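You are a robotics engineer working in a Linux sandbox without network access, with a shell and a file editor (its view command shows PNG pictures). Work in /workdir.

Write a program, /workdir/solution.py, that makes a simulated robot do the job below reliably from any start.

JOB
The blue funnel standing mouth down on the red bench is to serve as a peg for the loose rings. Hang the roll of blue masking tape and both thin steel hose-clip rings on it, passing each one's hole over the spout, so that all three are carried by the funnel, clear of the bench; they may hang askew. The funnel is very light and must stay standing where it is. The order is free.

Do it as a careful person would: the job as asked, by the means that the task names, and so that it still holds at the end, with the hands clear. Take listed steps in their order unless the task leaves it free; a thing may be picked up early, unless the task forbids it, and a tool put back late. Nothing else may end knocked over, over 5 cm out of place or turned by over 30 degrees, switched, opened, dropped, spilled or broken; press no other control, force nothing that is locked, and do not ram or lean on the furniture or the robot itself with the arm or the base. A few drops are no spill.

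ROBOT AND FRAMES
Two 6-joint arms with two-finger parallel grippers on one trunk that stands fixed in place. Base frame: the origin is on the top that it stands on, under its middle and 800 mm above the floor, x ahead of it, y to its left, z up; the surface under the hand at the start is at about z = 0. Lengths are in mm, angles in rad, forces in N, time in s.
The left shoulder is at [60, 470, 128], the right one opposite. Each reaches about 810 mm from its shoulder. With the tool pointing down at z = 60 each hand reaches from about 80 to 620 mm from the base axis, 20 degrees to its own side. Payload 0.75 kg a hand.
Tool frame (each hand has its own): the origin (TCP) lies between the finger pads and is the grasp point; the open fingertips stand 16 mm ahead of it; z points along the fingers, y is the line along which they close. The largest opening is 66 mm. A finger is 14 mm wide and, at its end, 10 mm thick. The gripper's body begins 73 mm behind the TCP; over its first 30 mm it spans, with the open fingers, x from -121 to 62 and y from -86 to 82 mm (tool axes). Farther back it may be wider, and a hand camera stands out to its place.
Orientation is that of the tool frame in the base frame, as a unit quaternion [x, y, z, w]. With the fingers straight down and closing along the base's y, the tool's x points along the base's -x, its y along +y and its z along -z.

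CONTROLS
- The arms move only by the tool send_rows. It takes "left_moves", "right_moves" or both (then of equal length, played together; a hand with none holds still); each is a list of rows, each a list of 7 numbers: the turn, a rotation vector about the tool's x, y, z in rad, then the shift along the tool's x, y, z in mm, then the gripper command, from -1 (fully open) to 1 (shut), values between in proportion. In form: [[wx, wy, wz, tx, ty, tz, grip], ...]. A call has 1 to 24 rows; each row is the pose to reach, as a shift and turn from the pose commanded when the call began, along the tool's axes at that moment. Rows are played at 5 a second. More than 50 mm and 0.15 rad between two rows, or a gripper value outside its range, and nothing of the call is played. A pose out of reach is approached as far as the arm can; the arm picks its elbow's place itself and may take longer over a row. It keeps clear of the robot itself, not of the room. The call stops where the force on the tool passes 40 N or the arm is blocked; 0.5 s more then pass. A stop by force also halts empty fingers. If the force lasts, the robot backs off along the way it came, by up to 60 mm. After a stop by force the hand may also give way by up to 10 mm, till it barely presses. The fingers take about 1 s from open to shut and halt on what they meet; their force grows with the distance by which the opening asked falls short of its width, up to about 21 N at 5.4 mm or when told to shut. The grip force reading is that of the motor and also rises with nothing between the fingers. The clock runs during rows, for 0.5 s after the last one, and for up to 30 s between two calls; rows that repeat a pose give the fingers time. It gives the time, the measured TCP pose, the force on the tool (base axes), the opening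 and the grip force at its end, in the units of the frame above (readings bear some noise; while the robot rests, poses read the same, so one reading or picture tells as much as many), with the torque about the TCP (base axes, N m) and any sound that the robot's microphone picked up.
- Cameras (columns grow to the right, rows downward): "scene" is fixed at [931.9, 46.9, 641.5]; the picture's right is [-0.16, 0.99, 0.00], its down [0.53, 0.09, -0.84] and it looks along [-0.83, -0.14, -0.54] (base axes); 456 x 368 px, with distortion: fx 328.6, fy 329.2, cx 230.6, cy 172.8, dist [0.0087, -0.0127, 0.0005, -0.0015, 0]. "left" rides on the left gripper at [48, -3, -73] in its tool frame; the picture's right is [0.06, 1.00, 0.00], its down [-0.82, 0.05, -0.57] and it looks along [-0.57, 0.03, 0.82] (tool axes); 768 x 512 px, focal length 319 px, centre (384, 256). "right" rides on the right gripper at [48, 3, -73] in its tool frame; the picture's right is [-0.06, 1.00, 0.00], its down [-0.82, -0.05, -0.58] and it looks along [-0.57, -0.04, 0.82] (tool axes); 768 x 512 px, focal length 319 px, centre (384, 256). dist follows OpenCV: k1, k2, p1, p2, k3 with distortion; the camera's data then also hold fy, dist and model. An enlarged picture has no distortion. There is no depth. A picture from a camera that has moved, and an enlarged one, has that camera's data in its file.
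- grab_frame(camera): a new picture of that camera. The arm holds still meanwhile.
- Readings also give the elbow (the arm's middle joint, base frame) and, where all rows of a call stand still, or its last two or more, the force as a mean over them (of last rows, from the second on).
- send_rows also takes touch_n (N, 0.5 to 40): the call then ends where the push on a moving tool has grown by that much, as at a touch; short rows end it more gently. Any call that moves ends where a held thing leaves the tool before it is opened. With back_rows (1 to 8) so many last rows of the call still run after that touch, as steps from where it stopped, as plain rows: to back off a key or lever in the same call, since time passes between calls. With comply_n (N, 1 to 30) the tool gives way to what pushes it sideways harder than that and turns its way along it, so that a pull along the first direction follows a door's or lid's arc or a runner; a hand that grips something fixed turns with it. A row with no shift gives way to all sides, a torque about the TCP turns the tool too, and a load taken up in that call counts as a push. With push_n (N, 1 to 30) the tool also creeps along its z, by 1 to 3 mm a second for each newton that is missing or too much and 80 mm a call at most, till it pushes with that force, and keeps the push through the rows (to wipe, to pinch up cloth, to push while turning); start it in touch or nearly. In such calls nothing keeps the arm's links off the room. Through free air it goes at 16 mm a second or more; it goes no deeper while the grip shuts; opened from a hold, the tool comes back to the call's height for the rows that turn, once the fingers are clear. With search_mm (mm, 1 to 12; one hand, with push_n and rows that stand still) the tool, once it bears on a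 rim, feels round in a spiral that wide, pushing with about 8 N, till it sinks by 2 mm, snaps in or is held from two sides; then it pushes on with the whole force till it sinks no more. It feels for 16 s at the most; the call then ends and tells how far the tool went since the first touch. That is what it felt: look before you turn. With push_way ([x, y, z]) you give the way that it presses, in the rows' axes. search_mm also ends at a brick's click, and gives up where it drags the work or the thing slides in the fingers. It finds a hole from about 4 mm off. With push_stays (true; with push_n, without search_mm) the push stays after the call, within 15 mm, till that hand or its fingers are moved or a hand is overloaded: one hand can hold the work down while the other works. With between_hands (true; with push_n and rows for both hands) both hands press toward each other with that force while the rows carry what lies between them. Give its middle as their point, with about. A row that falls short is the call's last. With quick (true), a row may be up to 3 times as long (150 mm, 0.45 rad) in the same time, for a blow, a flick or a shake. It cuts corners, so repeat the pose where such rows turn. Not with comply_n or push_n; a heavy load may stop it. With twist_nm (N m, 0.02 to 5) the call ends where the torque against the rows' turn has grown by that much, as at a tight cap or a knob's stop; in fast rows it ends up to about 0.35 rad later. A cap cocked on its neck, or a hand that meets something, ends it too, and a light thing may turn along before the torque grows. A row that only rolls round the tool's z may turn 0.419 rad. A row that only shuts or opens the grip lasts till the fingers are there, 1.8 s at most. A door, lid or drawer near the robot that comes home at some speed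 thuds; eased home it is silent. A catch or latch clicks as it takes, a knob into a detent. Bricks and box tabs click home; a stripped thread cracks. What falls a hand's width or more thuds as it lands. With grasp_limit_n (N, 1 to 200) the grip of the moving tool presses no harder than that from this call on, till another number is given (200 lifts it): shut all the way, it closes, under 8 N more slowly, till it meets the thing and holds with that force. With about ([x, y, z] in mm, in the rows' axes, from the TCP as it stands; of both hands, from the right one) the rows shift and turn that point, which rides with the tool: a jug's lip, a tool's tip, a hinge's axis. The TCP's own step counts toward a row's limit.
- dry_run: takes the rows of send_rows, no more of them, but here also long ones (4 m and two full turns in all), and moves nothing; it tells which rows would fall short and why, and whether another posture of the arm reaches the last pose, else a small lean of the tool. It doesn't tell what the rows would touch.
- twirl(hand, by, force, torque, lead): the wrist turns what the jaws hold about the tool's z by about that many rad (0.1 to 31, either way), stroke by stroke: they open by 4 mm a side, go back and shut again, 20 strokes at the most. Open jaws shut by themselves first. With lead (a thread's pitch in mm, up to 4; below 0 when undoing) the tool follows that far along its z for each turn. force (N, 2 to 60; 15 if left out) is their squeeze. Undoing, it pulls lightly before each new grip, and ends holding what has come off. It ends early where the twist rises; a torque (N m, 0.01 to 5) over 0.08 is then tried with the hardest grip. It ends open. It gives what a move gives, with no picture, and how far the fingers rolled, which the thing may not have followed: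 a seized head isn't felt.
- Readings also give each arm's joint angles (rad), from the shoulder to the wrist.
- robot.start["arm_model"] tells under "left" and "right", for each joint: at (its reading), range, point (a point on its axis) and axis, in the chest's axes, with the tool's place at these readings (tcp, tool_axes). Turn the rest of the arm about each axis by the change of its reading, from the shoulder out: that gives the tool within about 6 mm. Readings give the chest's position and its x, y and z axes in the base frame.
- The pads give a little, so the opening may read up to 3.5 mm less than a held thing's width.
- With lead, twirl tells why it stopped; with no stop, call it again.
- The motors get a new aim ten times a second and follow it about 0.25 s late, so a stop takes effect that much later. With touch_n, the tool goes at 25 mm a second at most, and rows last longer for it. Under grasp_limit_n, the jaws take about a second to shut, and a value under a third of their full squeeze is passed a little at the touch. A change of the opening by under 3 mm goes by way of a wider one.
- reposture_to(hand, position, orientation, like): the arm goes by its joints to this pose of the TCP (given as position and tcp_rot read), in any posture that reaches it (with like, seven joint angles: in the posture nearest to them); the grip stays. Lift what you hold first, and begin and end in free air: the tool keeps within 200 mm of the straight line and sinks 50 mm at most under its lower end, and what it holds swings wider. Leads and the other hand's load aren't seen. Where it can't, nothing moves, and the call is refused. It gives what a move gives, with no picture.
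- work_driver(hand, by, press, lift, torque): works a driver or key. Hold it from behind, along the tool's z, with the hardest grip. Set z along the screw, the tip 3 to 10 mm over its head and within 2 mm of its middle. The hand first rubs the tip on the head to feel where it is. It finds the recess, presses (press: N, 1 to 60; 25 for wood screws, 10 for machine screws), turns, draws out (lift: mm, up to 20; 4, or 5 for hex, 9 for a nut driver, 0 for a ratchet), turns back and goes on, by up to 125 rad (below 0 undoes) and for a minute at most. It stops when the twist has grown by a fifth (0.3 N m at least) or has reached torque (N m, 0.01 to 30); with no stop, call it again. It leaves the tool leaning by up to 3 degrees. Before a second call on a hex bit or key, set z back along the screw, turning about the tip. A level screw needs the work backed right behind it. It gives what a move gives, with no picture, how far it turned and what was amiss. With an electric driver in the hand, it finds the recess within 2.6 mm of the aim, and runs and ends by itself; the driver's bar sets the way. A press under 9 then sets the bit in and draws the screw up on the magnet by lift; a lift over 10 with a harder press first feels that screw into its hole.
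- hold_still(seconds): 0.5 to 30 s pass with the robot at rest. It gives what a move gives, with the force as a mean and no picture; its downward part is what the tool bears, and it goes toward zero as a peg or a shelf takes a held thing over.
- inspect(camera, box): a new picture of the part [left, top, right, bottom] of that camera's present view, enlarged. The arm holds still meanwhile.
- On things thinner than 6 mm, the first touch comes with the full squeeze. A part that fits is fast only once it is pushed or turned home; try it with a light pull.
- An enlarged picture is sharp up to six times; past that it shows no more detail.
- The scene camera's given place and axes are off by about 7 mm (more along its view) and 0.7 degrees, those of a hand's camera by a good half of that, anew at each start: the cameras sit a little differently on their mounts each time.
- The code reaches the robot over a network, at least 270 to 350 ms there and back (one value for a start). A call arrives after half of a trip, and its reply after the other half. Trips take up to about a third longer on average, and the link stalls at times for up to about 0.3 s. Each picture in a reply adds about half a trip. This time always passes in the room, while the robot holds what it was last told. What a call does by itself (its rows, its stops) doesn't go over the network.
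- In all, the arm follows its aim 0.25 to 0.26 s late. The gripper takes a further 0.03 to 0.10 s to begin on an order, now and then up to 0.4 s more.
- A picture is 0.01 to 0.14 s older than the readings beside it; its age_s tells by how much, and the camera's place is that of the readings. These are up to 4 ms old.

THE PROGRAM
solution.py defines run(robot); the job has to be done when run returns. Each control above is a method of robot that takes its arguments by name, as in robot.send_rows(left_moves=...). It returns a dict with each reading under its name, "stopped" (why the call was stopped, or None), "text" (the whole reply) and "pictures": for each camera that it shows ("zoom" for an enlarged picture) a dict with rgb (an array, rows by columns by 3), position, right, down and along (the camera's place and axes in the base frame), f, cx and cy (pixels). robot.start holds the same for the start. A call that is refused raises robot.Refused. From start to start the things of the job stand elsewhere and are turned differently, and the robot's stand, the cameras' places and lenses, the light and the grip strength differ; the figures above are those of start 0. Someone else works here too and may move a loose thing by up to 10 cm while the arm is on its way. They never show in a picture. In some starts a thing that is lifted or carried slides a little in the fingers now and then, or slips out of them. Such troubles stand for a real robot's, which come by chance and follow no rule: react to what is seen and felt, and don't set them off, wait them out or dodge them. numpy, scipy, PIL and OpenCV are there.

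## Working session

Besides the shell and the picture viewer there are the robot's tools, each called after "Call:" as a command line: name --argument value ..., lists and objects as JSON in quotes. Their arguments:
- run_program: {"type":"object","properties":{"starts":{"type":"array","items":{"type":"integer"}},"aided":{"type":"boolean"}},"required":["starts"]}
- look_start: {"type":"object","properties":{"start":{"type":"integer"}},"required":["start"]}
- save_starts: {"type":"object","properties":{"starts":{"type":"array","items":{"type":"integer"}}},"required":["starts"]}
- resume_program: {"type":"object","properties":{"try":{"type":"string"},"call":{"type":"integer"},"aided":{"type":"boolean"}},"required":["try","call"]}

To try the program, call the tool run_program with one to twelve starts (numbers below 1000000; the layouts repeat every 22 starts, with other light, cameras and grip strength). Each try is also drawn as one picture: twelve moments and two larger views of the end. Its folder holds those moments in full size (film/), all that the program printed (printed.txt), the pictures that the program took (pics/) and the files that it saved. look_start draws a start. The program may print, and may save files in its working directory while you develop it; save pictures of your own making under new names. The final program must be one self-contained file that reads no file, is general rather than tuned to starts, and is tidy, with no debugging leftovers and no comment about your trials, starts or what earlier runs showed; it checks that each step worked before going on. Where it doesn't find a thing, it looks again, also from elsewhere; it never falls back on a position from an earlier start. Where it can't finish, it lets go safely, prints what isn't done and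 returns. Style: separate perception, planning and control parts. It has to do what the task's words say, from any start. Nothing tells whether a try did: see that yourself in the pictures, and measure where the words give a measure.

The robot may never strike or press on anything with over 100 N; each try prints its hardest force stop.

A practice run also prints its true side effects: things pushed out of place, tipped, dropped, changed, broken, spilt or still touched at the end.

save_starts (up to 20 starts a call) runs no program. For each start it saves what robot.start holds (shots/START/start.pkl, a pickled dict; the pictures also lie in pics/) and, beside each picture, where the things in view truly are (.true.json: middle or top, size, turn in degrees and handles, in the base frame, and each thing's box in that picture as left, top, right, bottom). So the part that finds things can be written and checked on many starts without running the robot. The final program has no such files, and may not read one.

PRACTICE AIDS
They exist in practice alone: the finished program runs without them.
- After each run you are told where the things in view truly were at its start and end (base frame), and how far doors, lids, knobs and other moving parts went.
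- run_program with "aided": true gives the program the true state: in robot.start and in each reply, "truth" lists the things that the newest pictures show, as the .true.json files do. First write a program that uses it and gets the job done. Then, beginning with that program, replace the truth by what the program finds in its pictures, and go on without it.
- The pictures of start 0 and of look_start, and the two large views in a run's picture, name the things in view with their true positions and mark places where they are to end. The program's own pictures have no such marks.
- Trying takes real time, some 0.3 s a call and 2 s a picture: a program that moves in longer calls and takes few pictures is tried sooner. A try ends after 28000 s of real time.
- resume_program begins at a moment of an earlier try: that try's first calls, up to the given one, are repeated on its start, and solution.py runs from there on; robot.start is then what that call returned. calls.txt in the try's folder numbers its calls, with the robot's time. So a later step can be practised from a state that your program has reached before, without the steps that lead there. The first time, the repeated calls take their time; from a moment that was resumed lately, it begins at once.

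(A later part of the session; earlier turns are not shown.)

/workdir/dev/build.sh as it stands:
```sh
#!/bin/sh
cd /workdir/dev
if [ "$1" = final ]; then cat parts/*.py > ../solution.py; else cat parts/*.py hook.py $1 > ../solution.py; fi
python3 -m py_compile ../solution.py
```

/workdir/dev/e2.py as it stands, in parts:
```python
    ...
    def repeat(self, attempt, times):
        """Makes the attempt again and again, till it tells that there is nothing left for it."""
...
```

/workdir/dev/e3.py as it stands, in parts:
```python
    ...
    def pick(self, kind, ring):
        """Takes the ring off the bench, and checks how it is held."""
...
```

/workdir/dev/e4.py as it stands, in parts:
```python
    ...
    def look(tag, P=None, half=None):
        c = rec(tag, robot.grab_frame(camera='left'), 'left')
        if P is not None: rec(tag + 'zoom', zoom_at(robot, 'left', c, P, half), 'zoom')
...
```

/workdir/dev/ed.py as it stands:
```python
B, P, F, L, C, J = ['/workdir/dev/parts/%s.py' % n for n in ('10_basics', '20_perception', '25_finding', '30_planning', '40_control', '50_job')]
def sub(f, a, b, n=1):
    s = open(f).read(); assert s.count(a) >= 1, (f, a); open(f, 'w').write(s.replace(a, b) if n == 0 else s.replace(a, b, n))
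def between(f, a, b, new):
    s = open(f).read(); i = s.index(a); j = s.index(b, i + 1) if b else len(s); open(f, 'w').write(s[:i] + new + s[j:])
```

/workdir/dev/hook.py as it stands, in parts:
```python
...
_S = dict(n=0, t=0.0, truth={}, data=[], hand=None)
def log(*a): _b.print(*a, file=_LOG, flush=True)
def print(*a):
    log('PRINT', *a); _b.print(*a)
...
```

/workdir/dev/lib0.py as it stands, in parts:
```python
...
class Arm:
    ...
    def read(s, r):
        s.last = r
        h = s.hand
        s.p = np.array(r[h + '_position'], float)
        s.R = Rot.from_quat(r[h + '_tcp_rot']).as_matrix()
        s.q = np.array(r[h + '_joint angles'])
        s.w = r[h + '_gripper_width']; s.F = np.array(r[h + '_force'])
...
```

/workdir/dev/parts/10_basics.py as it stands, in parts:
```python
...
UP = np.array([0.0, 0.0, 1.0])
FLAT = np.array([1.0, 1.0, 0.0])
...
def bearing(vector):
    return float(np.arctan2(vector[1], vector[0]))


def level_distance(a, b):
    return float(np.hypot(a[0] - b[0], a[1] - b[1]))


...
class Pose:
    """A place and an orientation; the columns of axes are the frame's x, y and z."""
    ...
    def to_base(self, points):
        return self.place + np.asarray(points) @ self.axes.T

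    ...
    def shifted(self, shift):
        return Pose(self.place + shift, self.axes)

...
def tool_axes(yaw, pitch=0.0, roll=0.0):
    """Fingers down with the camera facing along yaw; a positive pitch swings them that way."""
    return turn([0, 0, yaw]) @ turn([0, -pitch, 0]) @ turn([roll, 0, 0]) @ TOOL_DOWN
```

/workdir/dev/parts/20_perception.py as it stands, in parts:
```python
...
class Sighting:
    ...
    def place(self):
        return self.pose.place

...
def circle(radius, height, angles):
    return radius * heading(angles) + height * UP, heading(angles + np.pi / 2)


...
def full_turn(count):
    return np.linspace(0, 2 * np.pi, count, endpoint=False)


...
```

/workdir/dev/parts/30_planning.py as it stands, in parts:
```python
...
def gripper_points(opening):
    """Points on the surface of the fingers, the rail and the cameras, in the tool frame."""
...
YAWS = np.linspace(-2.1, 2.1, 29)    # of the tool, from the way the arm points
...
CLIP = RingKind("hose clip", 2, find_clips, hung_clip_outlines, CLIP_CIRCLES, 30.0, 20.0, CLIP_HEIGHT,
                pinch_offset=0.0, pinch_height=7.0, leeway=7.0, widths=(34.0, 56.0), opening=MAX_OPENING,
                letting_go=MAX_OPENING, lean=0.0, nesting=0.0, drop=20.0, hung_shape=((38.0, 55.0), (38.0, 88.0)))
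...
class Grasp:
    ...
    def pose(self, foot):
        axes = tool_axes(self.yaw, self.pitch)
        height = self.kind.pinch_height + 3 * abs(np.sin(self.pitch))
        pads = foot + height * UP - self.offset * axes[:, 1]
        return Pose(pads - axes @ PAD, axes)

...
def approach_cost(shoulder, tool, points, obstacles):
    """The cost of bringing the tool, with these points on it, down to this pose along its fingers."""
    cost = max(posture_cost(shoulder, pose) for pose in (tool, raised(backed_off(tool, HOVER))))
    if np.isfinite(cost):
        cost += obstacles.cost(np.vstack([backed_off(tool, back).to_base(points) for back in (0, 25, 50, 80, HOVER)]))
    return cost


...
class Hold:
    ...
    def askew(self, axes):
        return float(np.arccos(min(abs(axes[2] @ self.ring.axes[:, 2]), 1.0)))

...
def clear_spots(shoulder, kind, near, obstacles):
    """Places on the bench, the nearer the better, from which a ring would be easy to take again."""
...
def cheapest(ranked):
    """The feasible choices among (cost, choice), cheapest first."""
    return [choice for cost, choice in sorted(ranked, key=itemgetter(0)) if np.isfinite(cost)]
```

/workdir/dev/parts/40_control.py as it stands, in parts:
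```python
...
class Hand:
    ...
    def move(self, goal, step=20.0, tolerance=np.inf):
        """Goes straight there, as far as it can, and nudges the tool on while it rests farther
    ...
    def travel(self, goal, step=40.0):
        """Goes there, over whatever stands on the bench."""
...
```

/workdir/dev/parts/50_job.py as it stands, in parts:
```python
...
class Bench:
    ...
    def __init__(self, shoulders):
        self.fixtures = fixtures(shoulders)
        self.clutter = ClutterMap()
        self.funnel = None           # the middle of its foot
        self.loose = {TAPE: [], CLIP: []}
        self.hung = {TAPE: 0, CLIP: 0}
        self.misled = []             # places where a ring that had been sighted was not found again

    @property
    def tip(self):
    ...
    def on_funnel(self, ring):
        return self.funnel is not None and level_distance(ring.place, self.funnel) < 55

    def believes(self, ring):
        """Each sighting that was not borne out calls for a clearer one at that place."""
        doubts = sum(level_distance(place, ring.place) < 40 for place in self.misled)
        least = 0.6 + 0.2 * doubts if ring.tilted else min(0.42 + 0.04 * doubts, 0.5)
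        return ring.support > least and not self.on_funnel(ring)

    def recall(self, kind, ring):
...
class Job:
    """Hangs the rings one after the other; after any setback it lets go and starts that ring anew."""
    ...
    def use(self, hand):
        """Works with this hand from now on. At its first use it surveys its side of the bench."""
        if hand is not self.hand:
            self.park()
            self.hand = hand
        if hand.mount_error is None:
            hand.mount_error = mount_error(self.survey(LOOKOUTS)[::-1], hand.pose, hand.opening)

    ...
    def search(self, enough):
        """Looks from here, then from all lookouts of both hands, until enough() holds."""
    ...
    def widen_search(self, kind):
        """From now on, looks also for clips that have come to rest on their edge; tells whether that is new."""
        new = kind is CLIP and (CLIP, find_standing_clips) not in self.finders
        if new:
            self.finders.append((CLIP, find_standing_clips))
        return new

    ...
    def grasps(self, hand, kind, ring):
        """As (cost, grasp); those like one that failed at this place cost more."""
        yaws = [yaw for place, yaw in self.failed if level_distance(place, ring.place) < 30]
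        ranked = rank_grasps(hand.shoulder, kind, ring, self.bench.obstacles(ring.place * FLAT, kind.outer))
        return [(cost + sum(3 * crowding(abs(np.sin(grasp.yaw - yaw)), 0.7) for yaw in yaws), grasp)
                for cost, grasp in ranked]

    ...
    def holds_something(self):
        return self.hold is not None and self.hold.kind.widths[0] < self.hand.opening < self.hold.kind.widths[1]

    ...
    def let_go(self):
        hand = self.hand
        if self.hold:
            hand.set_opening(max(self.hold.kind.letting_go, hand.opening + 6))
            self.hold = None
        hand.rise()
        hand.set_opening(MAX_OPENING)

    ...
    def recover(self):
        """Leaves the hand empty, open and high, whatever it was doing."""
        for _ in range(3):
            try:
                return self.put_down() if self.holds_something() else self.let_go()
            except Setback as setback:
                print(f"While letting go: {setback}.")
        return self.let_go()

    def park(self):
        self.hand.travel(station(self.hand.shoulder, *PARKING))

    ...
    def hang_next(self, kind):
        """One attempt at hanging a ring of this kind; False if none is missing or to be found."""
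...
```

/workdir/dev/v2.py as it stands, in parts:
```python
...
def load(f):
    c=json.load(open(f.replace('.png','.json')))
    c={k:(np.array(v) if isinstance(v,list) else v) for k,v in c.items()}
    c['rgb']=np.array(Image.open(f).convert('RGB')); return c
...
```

Call:
run_program --starts '[0,5,6,8]' --aided true

```text
start 0: the program ran to its end; ended at 492 s after 152 calls; force stops 0; side effects: none; picture: runs/037_start0/film.png
truly, at the start (base frame, mm): masking tape middle [270.0, 250.0, 13.0], turned -90.0 degrees; funnel middle [221.0, 102.0, 63.0], turned -78.0 degrees; hose clip middle [139.0, -53.0, 6.0], turned -114.0 degrees; hose clip middle [66.0, 296.0, 6.0], turned 86.0 degrees; C-clamp screw middle [278.0, -477.0, 13.0], turned to 0.0 degrees (shut 0.0, open 16920.0); tin of brake grease middle [515.0, -430.0, 15.0], turned -80.0 degrees; pink shop rag middle [404.0, -605.0, 14.0]; caliper guide pin middle [435.0, -329.0, 7.0], turned -99.0 degrees; measuring jug middle [605.0, -525.0, 73.0], turned -20.0 degrees; C-clamp foot middle [274.0, -371.0, 13.0], slid to 0.0 (shut 0.0, open 118.0); blue C-clamp middle [307.0, -318.0, 13.0], turned -88.0 degrees; lid middle [650.0, -385.0, 216.0], turned -82.0 degrees; black worn brake pad middle [195.0, -480.0, 5.0], turned -97.0 degrees; spray button middle [441.0, 523.0, 214.0], slid to -0.0 (shut 0.0, open 3.0); brake fluid bottle middle [650.0, -385.0, 112.0], turned -82.0 degrees; old dirty brake caliper right sleeve middle [285.0, 379.0, 35.0], slid to 0.0 (shut 0.0, open 58.0)
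truly, at the end (base frame, mm): masking tape middle [270.0, 250.0, 13.0], turned -90.0 degrees; funnel middle [221.0, 102.0, 63.0], turned -78.0 degrees; hose clip middle [139.0, -53.0, 6.0], turned -114.0 degrees; hose clip middle [25.0, 234.0, 6.0], turned -57.0 degrees; old dirty brake caliper bleed screw middle [333.0, 402.0, 39.0], turned to 0.0 degrees (shut 0.0, open 90.0); old dirty brake caliper right sleeve middle [285.0, 379.0, 35.0], slid to 0.0 (shut 0.0, open 58.0); old dirty brake caliper left sleeve middle [292.0, 476.0, 35.0], slid to 0.0 (shut 0.0, open 58.0); old dirty brake caliper middle [264.0, 429.0, 36.0], turned -94.0 degrees; clean new outer brake pad middle [442.0, 407.0, 41.0], turned -110.0 degrees; C-clamp foot middle [274.0, -371.0, 13.0], slid to 0.0 (shut 0.0, open 118.0); blue C-clamp middle [307.0, -318.0, 13.0], turned -88.0 degrees; clean new inner brake pad middle [486.0, 391.0, 41.0], turned -110.0 degrees; C-clamp screw middle [278.0, -477.0, 13.0], turned to 0.0 degrees (shut 0.0, open 16920.0); caliper guide pin middle [435.0, -329.0, 7.0], turned -99.0 degrees; red charger clamp middle [643.0, 352.0, 235.0], turned 25.0 degrees; grey-brown brake caliper middle [504.0, 384.0, 36.0], turned -110.0 degrees
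truly, parts that move: C-clamp screw turns from 0 (shut) to 16920 (open) degrees: 0 at the start, 0 to 0 on the way, 0 at the end; C-clamp foot slides from 0 (shut) to 118 (open) mm: 0 at the start, 0 to 0 on the way, 0 at the end; spray button slides from 0 (shut) to 3 (open) mm: -0 at the start, -0 to -0 on the way, -0 at the end; old dirty brake caliper right sleeve slides from 0 (shut) to 58 (open) mm: 0 at the start, 0 to 0 on the way, 0 at the end; old dirty brake caliper piston slides from 0 (shut) to 16 (open) mm: 8.4 at the start, 8.4 to 8.4 on the way, 8.4 at the end; old dirty brake caliper bleed screw turns from 0 (shut) to 90 (open) degrees: 0 at the start, 0 to 0 on the way, 0 at the end; old dirty brake caliper left sleeve slides from 0 (shut) to 58 (open) mm: 0 at the start, 0 to 0 on the way, 0 at the end; vernier slider slides from 0 (shut) to 150 (open) mm: 30 at the start, 30 to 30 on the way, 30 at the end
Trying again: the hose clip is not where it was.
dict_values([0, 0])

start 5: the program crashed; ended at 70 s after 30 calls; force stops 0; side effects: hose clip is still touched; picture: runs/037_start5/film.png
truly, at the start (base frame, mm): masking tape middle [270.0, 250.0, 13.0], turned -90.0 degrees; funnel middle [223.0, 82.0, 63.0], turned -30.0 degrees; hose clip middle [119.0, -126.0, 6.0], turned -137.0 degrees; hose clip middle [86.0, 186.0, 6.0], turned -95.0 degrees; spray button middle [441.0, 523.0, 214.0], slid to -0.0 (shut 0.0, open 3.0); C-clamp screw middle [278.0, -477.0, 13.0], turned to 0.0 degrees (shut 0.0, open 16920.0); tin of brake grease middle [515.0, -430.0, 15.0], turned -80.0 degrees; old dirty brake caliper bleed screw middle [333.0, 402.0, 39.0], turned to 0.0 degrees (shut 0.0, open 90.0); pink shop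 rag middle [404.0, -605.0, 14.0]; caliper guide pin middle [435.0, -329.0, 7.0], turned -99.0 degrees; brake cleaner can middle [441.0, 523.0, 103.0], turned -160.0 degrees; C-clamp foot middle [274.0, -371.0, 13.0], slid to 0.0 (shut 0.0, open 118.0); measuring jug middle [605.0, -525.0, 73.0], turned -20.0 degrees; blue C-clamp middle [307.0, -318.0, 13.0], turned -88.0 degrees; clean new outer brake pad middle [442.0, 407.0, 41.0], turned -110.0 degrees; old dirty brake caliper left sleeve middle [292.0, 476.0, 35.0], slid to 0.0 (shut 0.0, open 58.0)
truly, at the end (base frame, mm): masking tape middle [273.0, 238.0, 13.0], turned -89.0 degrees; funnel middle [223.0, 82.0, 63.0], turned -30.0 degrees; hose clip middle [119.0, -126.0, 6.0], turned -137.0 degrees; hose clip middle [103.0, 199.0, 32.0], turned -105.0 degrees; C-clamp screw middle [278.0, -477.0, 13.0], turned to 0.0 degrees (shut 0.0, open 16920.0); tin of brake grease middle [515.0, -430.0, 15.0], turned -80.0 degrees; pink shop rag middle [404.0, -605.0, 14.0]; caliper guide pin middle [435.0, -329.0, 7.0], turned -99.0 degrees; C-clamp foot middle [274.0, -371.0, 13.0], slid to 0.0 (shut 0.0, open 118.0); measuring jug middle [605.0, -525.0, 73.0], turned -20.0 degrees; blue C-clamp middle [307.0, -318.0, 13.0], turned -88.0 degrees; old dirty brake caliper middle [264.0, 429.0, 36.0], turned -94.0 degrees; black worn brake pad middle [195.0, -480.0, 5.0], turned -97.0 degrees; brake fluid bottle middle [650.0, -385.0, 112.0], turned -82.0 degrees; rusty worn brake pad middle [200.0, -305.0, 5.0], turned -82.0 degrees; steel parts dish middle [530.0, -240.0, 21.0], turned -90.0 degrees
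truly, parts that move: spray button slides from 0 (shut) to 3 (open) mm: -0 at the start, -0 to -0 on the way, -0 at the end; C-clamp screw turns from 0 (shut) to 16920 (open) degrees: 0 at the start, 0 to 0 on the way, 0 at the end; old dirty brake caliper bleed screw turns from 0 (shut) to 90 (open) degrees: 0 at the start, 0 to 0 on the way, 0 at the end; C-clamp foot slides from 0 (shut) to 118 (open) mm: 0 at the start, 0 to 0 on the way, 0 at the end; old dirty brake caliper left sleeve slides from 0 (shut) to 58 (open) mm: 0 at the start, 0 to 0 on the way, 0 at the end; old dirty brake caliper piston slides from 0 (shut) to 16 (open) mm: 8.4 at the start, 8.4 to 8.4 on the way, 8.4 at the end; old dirty brake caliper right sleeve slides from 0 (shut) to 58 (open) mm: 0 at the start, 0 to 0 on the way, 0 at the end; vernier slider slides from 0 (shut) to 150 (open) mm: 30 at the start, 30 to 30 on the way, 30 at the end
Traceback (most recent call last):
  File "solution.py", line 1871, in run
    try: _run(_Robot(robot))
         ~~~~^^^^^^^^^^^^^^^
  File "solution.py", line 1890, in _exp
    job.pick(CLIP, ring)
    ~~~~~~~~^^^^^^^^^^^^
  File "solution.py", line 1851, in g
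    r = f(self, *a, **k)
  File "solution.py", line 1587, in pick
    raise Setback(f"the {kind.name} is held only by its edge")
<run_path>.Setback: the hose clip is held only by its edge

start 6: the program crashed; ended at 58 s after 25 calls; force stops 0; side effects: none; picture: runs/037_start6/film.png
truly, at the start (base frame, mm): masking tape middle [271.0, 263.0, 13.0], turned 78.0 degrees; funnel middle [253.0, 106.0, 63.0], turned 8.0 degrees; hose clip middle [117.0, -7.0, 6.0], turned -136.0 degrees; hose clip middle [64.0, 177.0, 6.0], turned -74.0 degrees; tin of brake grease middle [515.0, -430.0, 15.0], turned -80.0 degrees; pink shop rag middle [404.0, -605.0, 14.0]; caliper guide pin middle [435.0, -329.0, 7.0], turned -99.0 degrees; measuring jug middle [605.0, -525.0, 73.0], turned -20.0 degrees; blue C-clamp middle [307.0, -318.0, 13.0], turned -88.0 degrees; black worn brake pad middle [195.0, -480.0, 5.0], turned -97.0 degrees; brake fluid bottle middle [650.0, -385.0, 112.0], turned -82.0 degrees; old dirty brake caliper right sleeve middle [285.0, 379.0, 35.0], slid to 0.0 (shut 0.0, open 58.0); old dirty brake caliper bleed screw middle [333.0, 402.0, 39.0], turned to 0.0 degrees (shut 0.0, open 90.0); rusty worn brake pad middle [200.0, -305.0, 5.0], turned -82.0 degrees; steel parts dish middle [530.0, -240.0, 21.0], turned -90.0 degrees; old dirty brake caliper piston middle [263.0, 429.0, 37.0], slid to 8.4 (shut 0.0, open 16.0)
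truly, at the end (base frame, mm): masking tape middle [271.0, 263.0, 13.0], turned 78.0 degrees; funnel middle [253.0, 106.0, 63.0], turned 8.0 degrees; hose clip middle [117.0, -7.0, 6.0], turned -136.0 degrees; hose clip middle [2.0, 217.0, 6.0], turned -100.0 degrees; tin of brake grease middle [515.0, -430.0, 15.0], turned -80.0 degrees; pink shop rag middle [404.0, -605.0, 14.0]; caliper guide pin middle [435.0, -329.0, 7.0], turned -99.0 degrees; measuring jug middle [605.0, -525.0, 73.0], turned -20.0 degrees; blue C-clamp middle [307.0, -318.0, 13.0], turned -88.0 degrees; old dirty brake caliper right sleeve middle [285.0, 379.0, 35.0], slid to 0.0 (shut 0.0, open 58.0); old dirty brake caliper middle [264.0, 429.0, 36.0], turned -94.0 degrees; old dirty brake caliper piston middle [263.0, 429.0, 37.0], slid to 8.4 (shut 0.0, open 16.0); black worn brake pad middle [195.0, -480.0, 5.0], turned -97.0 degrees; brake fluid bottle middle [650.0, -385.0, 112.0], turned -82.0 degrees; old dirty brake caliper bleed screw middle [333.0, 402.0, 39.0], turned to 0.0 degrees (shut 0.0, open 90.0); rusty worn brake pad middle [200.0, -305.0, 5.0], turned -82.0 degrees
truly, parts that move: old dirty brake caliper right sleeve slides from 0 (shut) to 58 (open) mm: 0 at the start, 0 to 0 on the way, 0 at the end; old dirty brake caliper bleed screw turns from 0 (shut) to 90 (open) degrees: 0 at the start, 0 to 0 on the way, 0 at the end; old dirty brake caliper piston slides from 0 (shut) to 16 (open) mm: 8.4 at the start, 8.4 to 8.4 on the way, 8.4 at the end; old dirty brake caliper left sleeve slides from 0 (shut) to 58 (open) mm: 0 at the start, 0 to 0 on the way, 0 at the end; C-clamp screw turns from 0 (shut) to 16920 (open) degrees: 0 at the start, 0 to 0 on the way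, 0 at the end; C-clamp foot slides from 0 (shut) to 118 (open) mm: 0 at the start, 0 to 0 on the way, 0 at the end; old rusty brake caliper left sleeve slides from 0 (shut) to 58 (open) mm: 0 at the start, 0 to 0 on the way, 0 at the end; old rusty brake caliper piston slides from 0 (shut) to 16 (open) mm: 8.4 at the start, 8.4 to 8.4 on the way, 8.4 at the end
Traceback (most recent call last):
  File "solution.py", line 1871, in run
    try: _run(_Robot(robot))
         ~~~~^^^^^^^^^^^^^^^
  File "solution.py", line 1890, in _exp
    job.pick(CLIP, ring)
    ~~~~~~~~^^^^^^^^^^^^
  File "solution.py", line 1851, in g
    r = f(self, *a, **k)
  File "solution.py", line 1575, in pick
    ring = self.approach(grasp, ring)
  File "solution.py", line 1552, in approach
    ring = self.look_again(kind, ring, slack)
  File "solution.py", line 1513, in look_again
    raise Setback(f"the {kind.name} is not where it was")
<run_path>.Setback: the hose clip is not where it was

start 8: the program crashed; ended at 65 s after 27 calls; force stops 1, the hardest at 42 N; side effects: masking tape is still touched; picture: runs/037_start8/film.png
truly, at the start (base frame, mm): masking tape middle [236.0, 262.0, 13.0], turned -175.0 degrees; funnel middle [201.0, 73.0, 63.0], turned -130.0 degrees; hose clip middle [139.0, -130.0, 6.0], turned -69.0 degrees; hose clip middle [100.0, 227.0, 6.0], turned -15.0 degrees; spray button middle [441.0, 523.0, 214.0], slid to -0.0 (shut 0.0, open 3.0); C-clamp screw middle [278.0, -477.0, 13.0], turned to 0.0 degrees (shut 0.0, open 16920.0); tin of brake grease middle [515.0, -430.0, 15.0], turned -80.0 degrees; pink shop rag middle [404.0, -605.0, 14.0]; caliper guide pin middle [435.0, -329.0, 7.0], turned -99.0 degrees; C-clamp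 foot middle [274.0, -371.0, 13.0], slid to 0.0 (shut 0.0, open 118.0); measuring jug middle [605.0, -525.0, 73.0], turned -20.0 degrees; blue C-clamp middle [307.0, -318.0, 13.0], turned -88.0 degrees; brake cleaner can middle [441.0, 523.0, 103.0], turned -160.0 degrees; lid middle [650.0, -385.0, 216.0], turned -82.0 degrees; black worn brake pad middle [195.0, -480.0, 5.0], turned -97.0 degrees; old dirty brake caliper left sleeve middle [292.0, 476.0, 35.0], slid to 0.0 (shut 0.0, open 58.0)
truly, at the end (base frame, mm): masking tape middle [232.0, 252.0, 12.0], turned -177.0 degrees; funnel middle [201.0, 73.0, 63.0], turned -130.0 degrees; hose clip middle [139.0, -130.0, 6.0], turned -69.0 degrees; hose clip middle [100.0, 227.0, 6.0], turned -15.0 degrees; old dirty brake caliper right sleeve middle [285.0, 379.0, 35.0], slid to 0.0 (shut 0.0, open 58.0); C-clamp screw middle [278.0, -477.0, 13.0], turned to 0.0 degrees (shut 0.0, open 16920.0); tin of brake grease middle [515.0, -430.0, 15.0], turned -80.0 degrees; pink shop rag middle [404.0, -605.0, 14.0]; caliper guide pin middle [435.0, -329.0, 7.0], turned -99.0 degrees; old dirty brake caliper middle [264.0, 429.0, 36.0], turned -94.0 degrees; C-clamp foot middle [274.0, -371.0, 13.0], slid to 0.0 (shut 0.0, open 118.0); measuring jug middle [605.0, -525.0, 73.0], turned -20.0 degrees; blue C-clamp middle [307.0, -318.0, 13.0], turned -88.0 degrees; lid middle [650.0, -385.0, 216.0], turned -82.0 degrees; black worn brake pad middle [195.0, -480.0, 5.0], turned -97.0 degrees; brake fluid bottle middle [650.0, -385.0, 112.0], turned -82.0 degrees
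truly, parts that move: spray button slides from 0 (shut) to 3 (open) mm: -0 at the start, -0 to -0 on the way, -0 at the end; C-clamp screw turns from 0 (shut) to 16920 (open) degrees: 0 at the start, 0 to 0 on the way, 0 at the end; C-clamp foot slides from 0 (shut) to 118 (open) mm: 0 at the start, 0 to 0 on the way, 0 at the end; old dirty brake caliper left sleeve slides from 0 (shut) to 58 (open) mm: 0 at the start, 0 to 0 on the way, 0 at the end; old dirty brake caliper piston slides from 0 (shut) to 16 (open) mm: 8.4 at the start, 8.4 to 8.4 on the way, 8.4 at the end; old dirty brake caliper right sleeve slides from 0 (shut) to 58 (open) mm: 0 at the start, 0 to 0 on the way, 0 at the end; old dirty brake caliper bleed screw turns from 0 (shut) to 90 (open) degrees: 0 at the start, 0 to 0 on the way, 0 at the end; vernier slider slides from 0 (shut) to 150 (open) mm: 30 at the start, 30 to 30 on the way, 30 at the end
Traceback (most recent call last):
  File "solution.py", line 1871, in run
    try: _run(_Robot(robot))
         ~~~~^^^^^^^^^^^^^^^
  File "solution.py", line 1890, in _exp
    job.pick(CLIP, ring)
    ~~~~~~~~^^^^^^^^^^^^
  File "solution.py", line 1851, in g
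    r = f(self, *a, **k)
  File "solution.py", line 1575, in pick
    ring = self.approach(grasp, ring)
  File "solution.py", line 1553, in approach
    hand.move(grasp.stage(hand.shoulder, grasp.aim(hand.pose, ring), back), step=15, tolerance=2.5 + back / 10)
    ~~~~~~~~~^^^^^^^^^^^^^^^^^^^^^^^^^^^^^^^^^^^^^^^^^^^^^^^^^^^^^^^^^^^^^^^^^^^^^^^^^^^^^^^^^^^^^^^^^^^^^^^^^^
  File "solution.py", line 1229, in move
    in_reach = self.follow(straight(self.pose, goal, step))
  File "solution.py", line 1859, in _follow2
    r = _follow(self, path)
  File "solution.py", line 1219, in follow
    return self.send(commands[1:])
           ~~~~~~~~~^^^^^^^^^^^^^^
  File "solution.py", line 1191, in send
    raise Setback(reply["stopped"].split(";")[0])
<run_path>.Setback: stopped in row 4 (left hand): the force on the tool passed its limit at 42 N (the readings are from after the stop)
```

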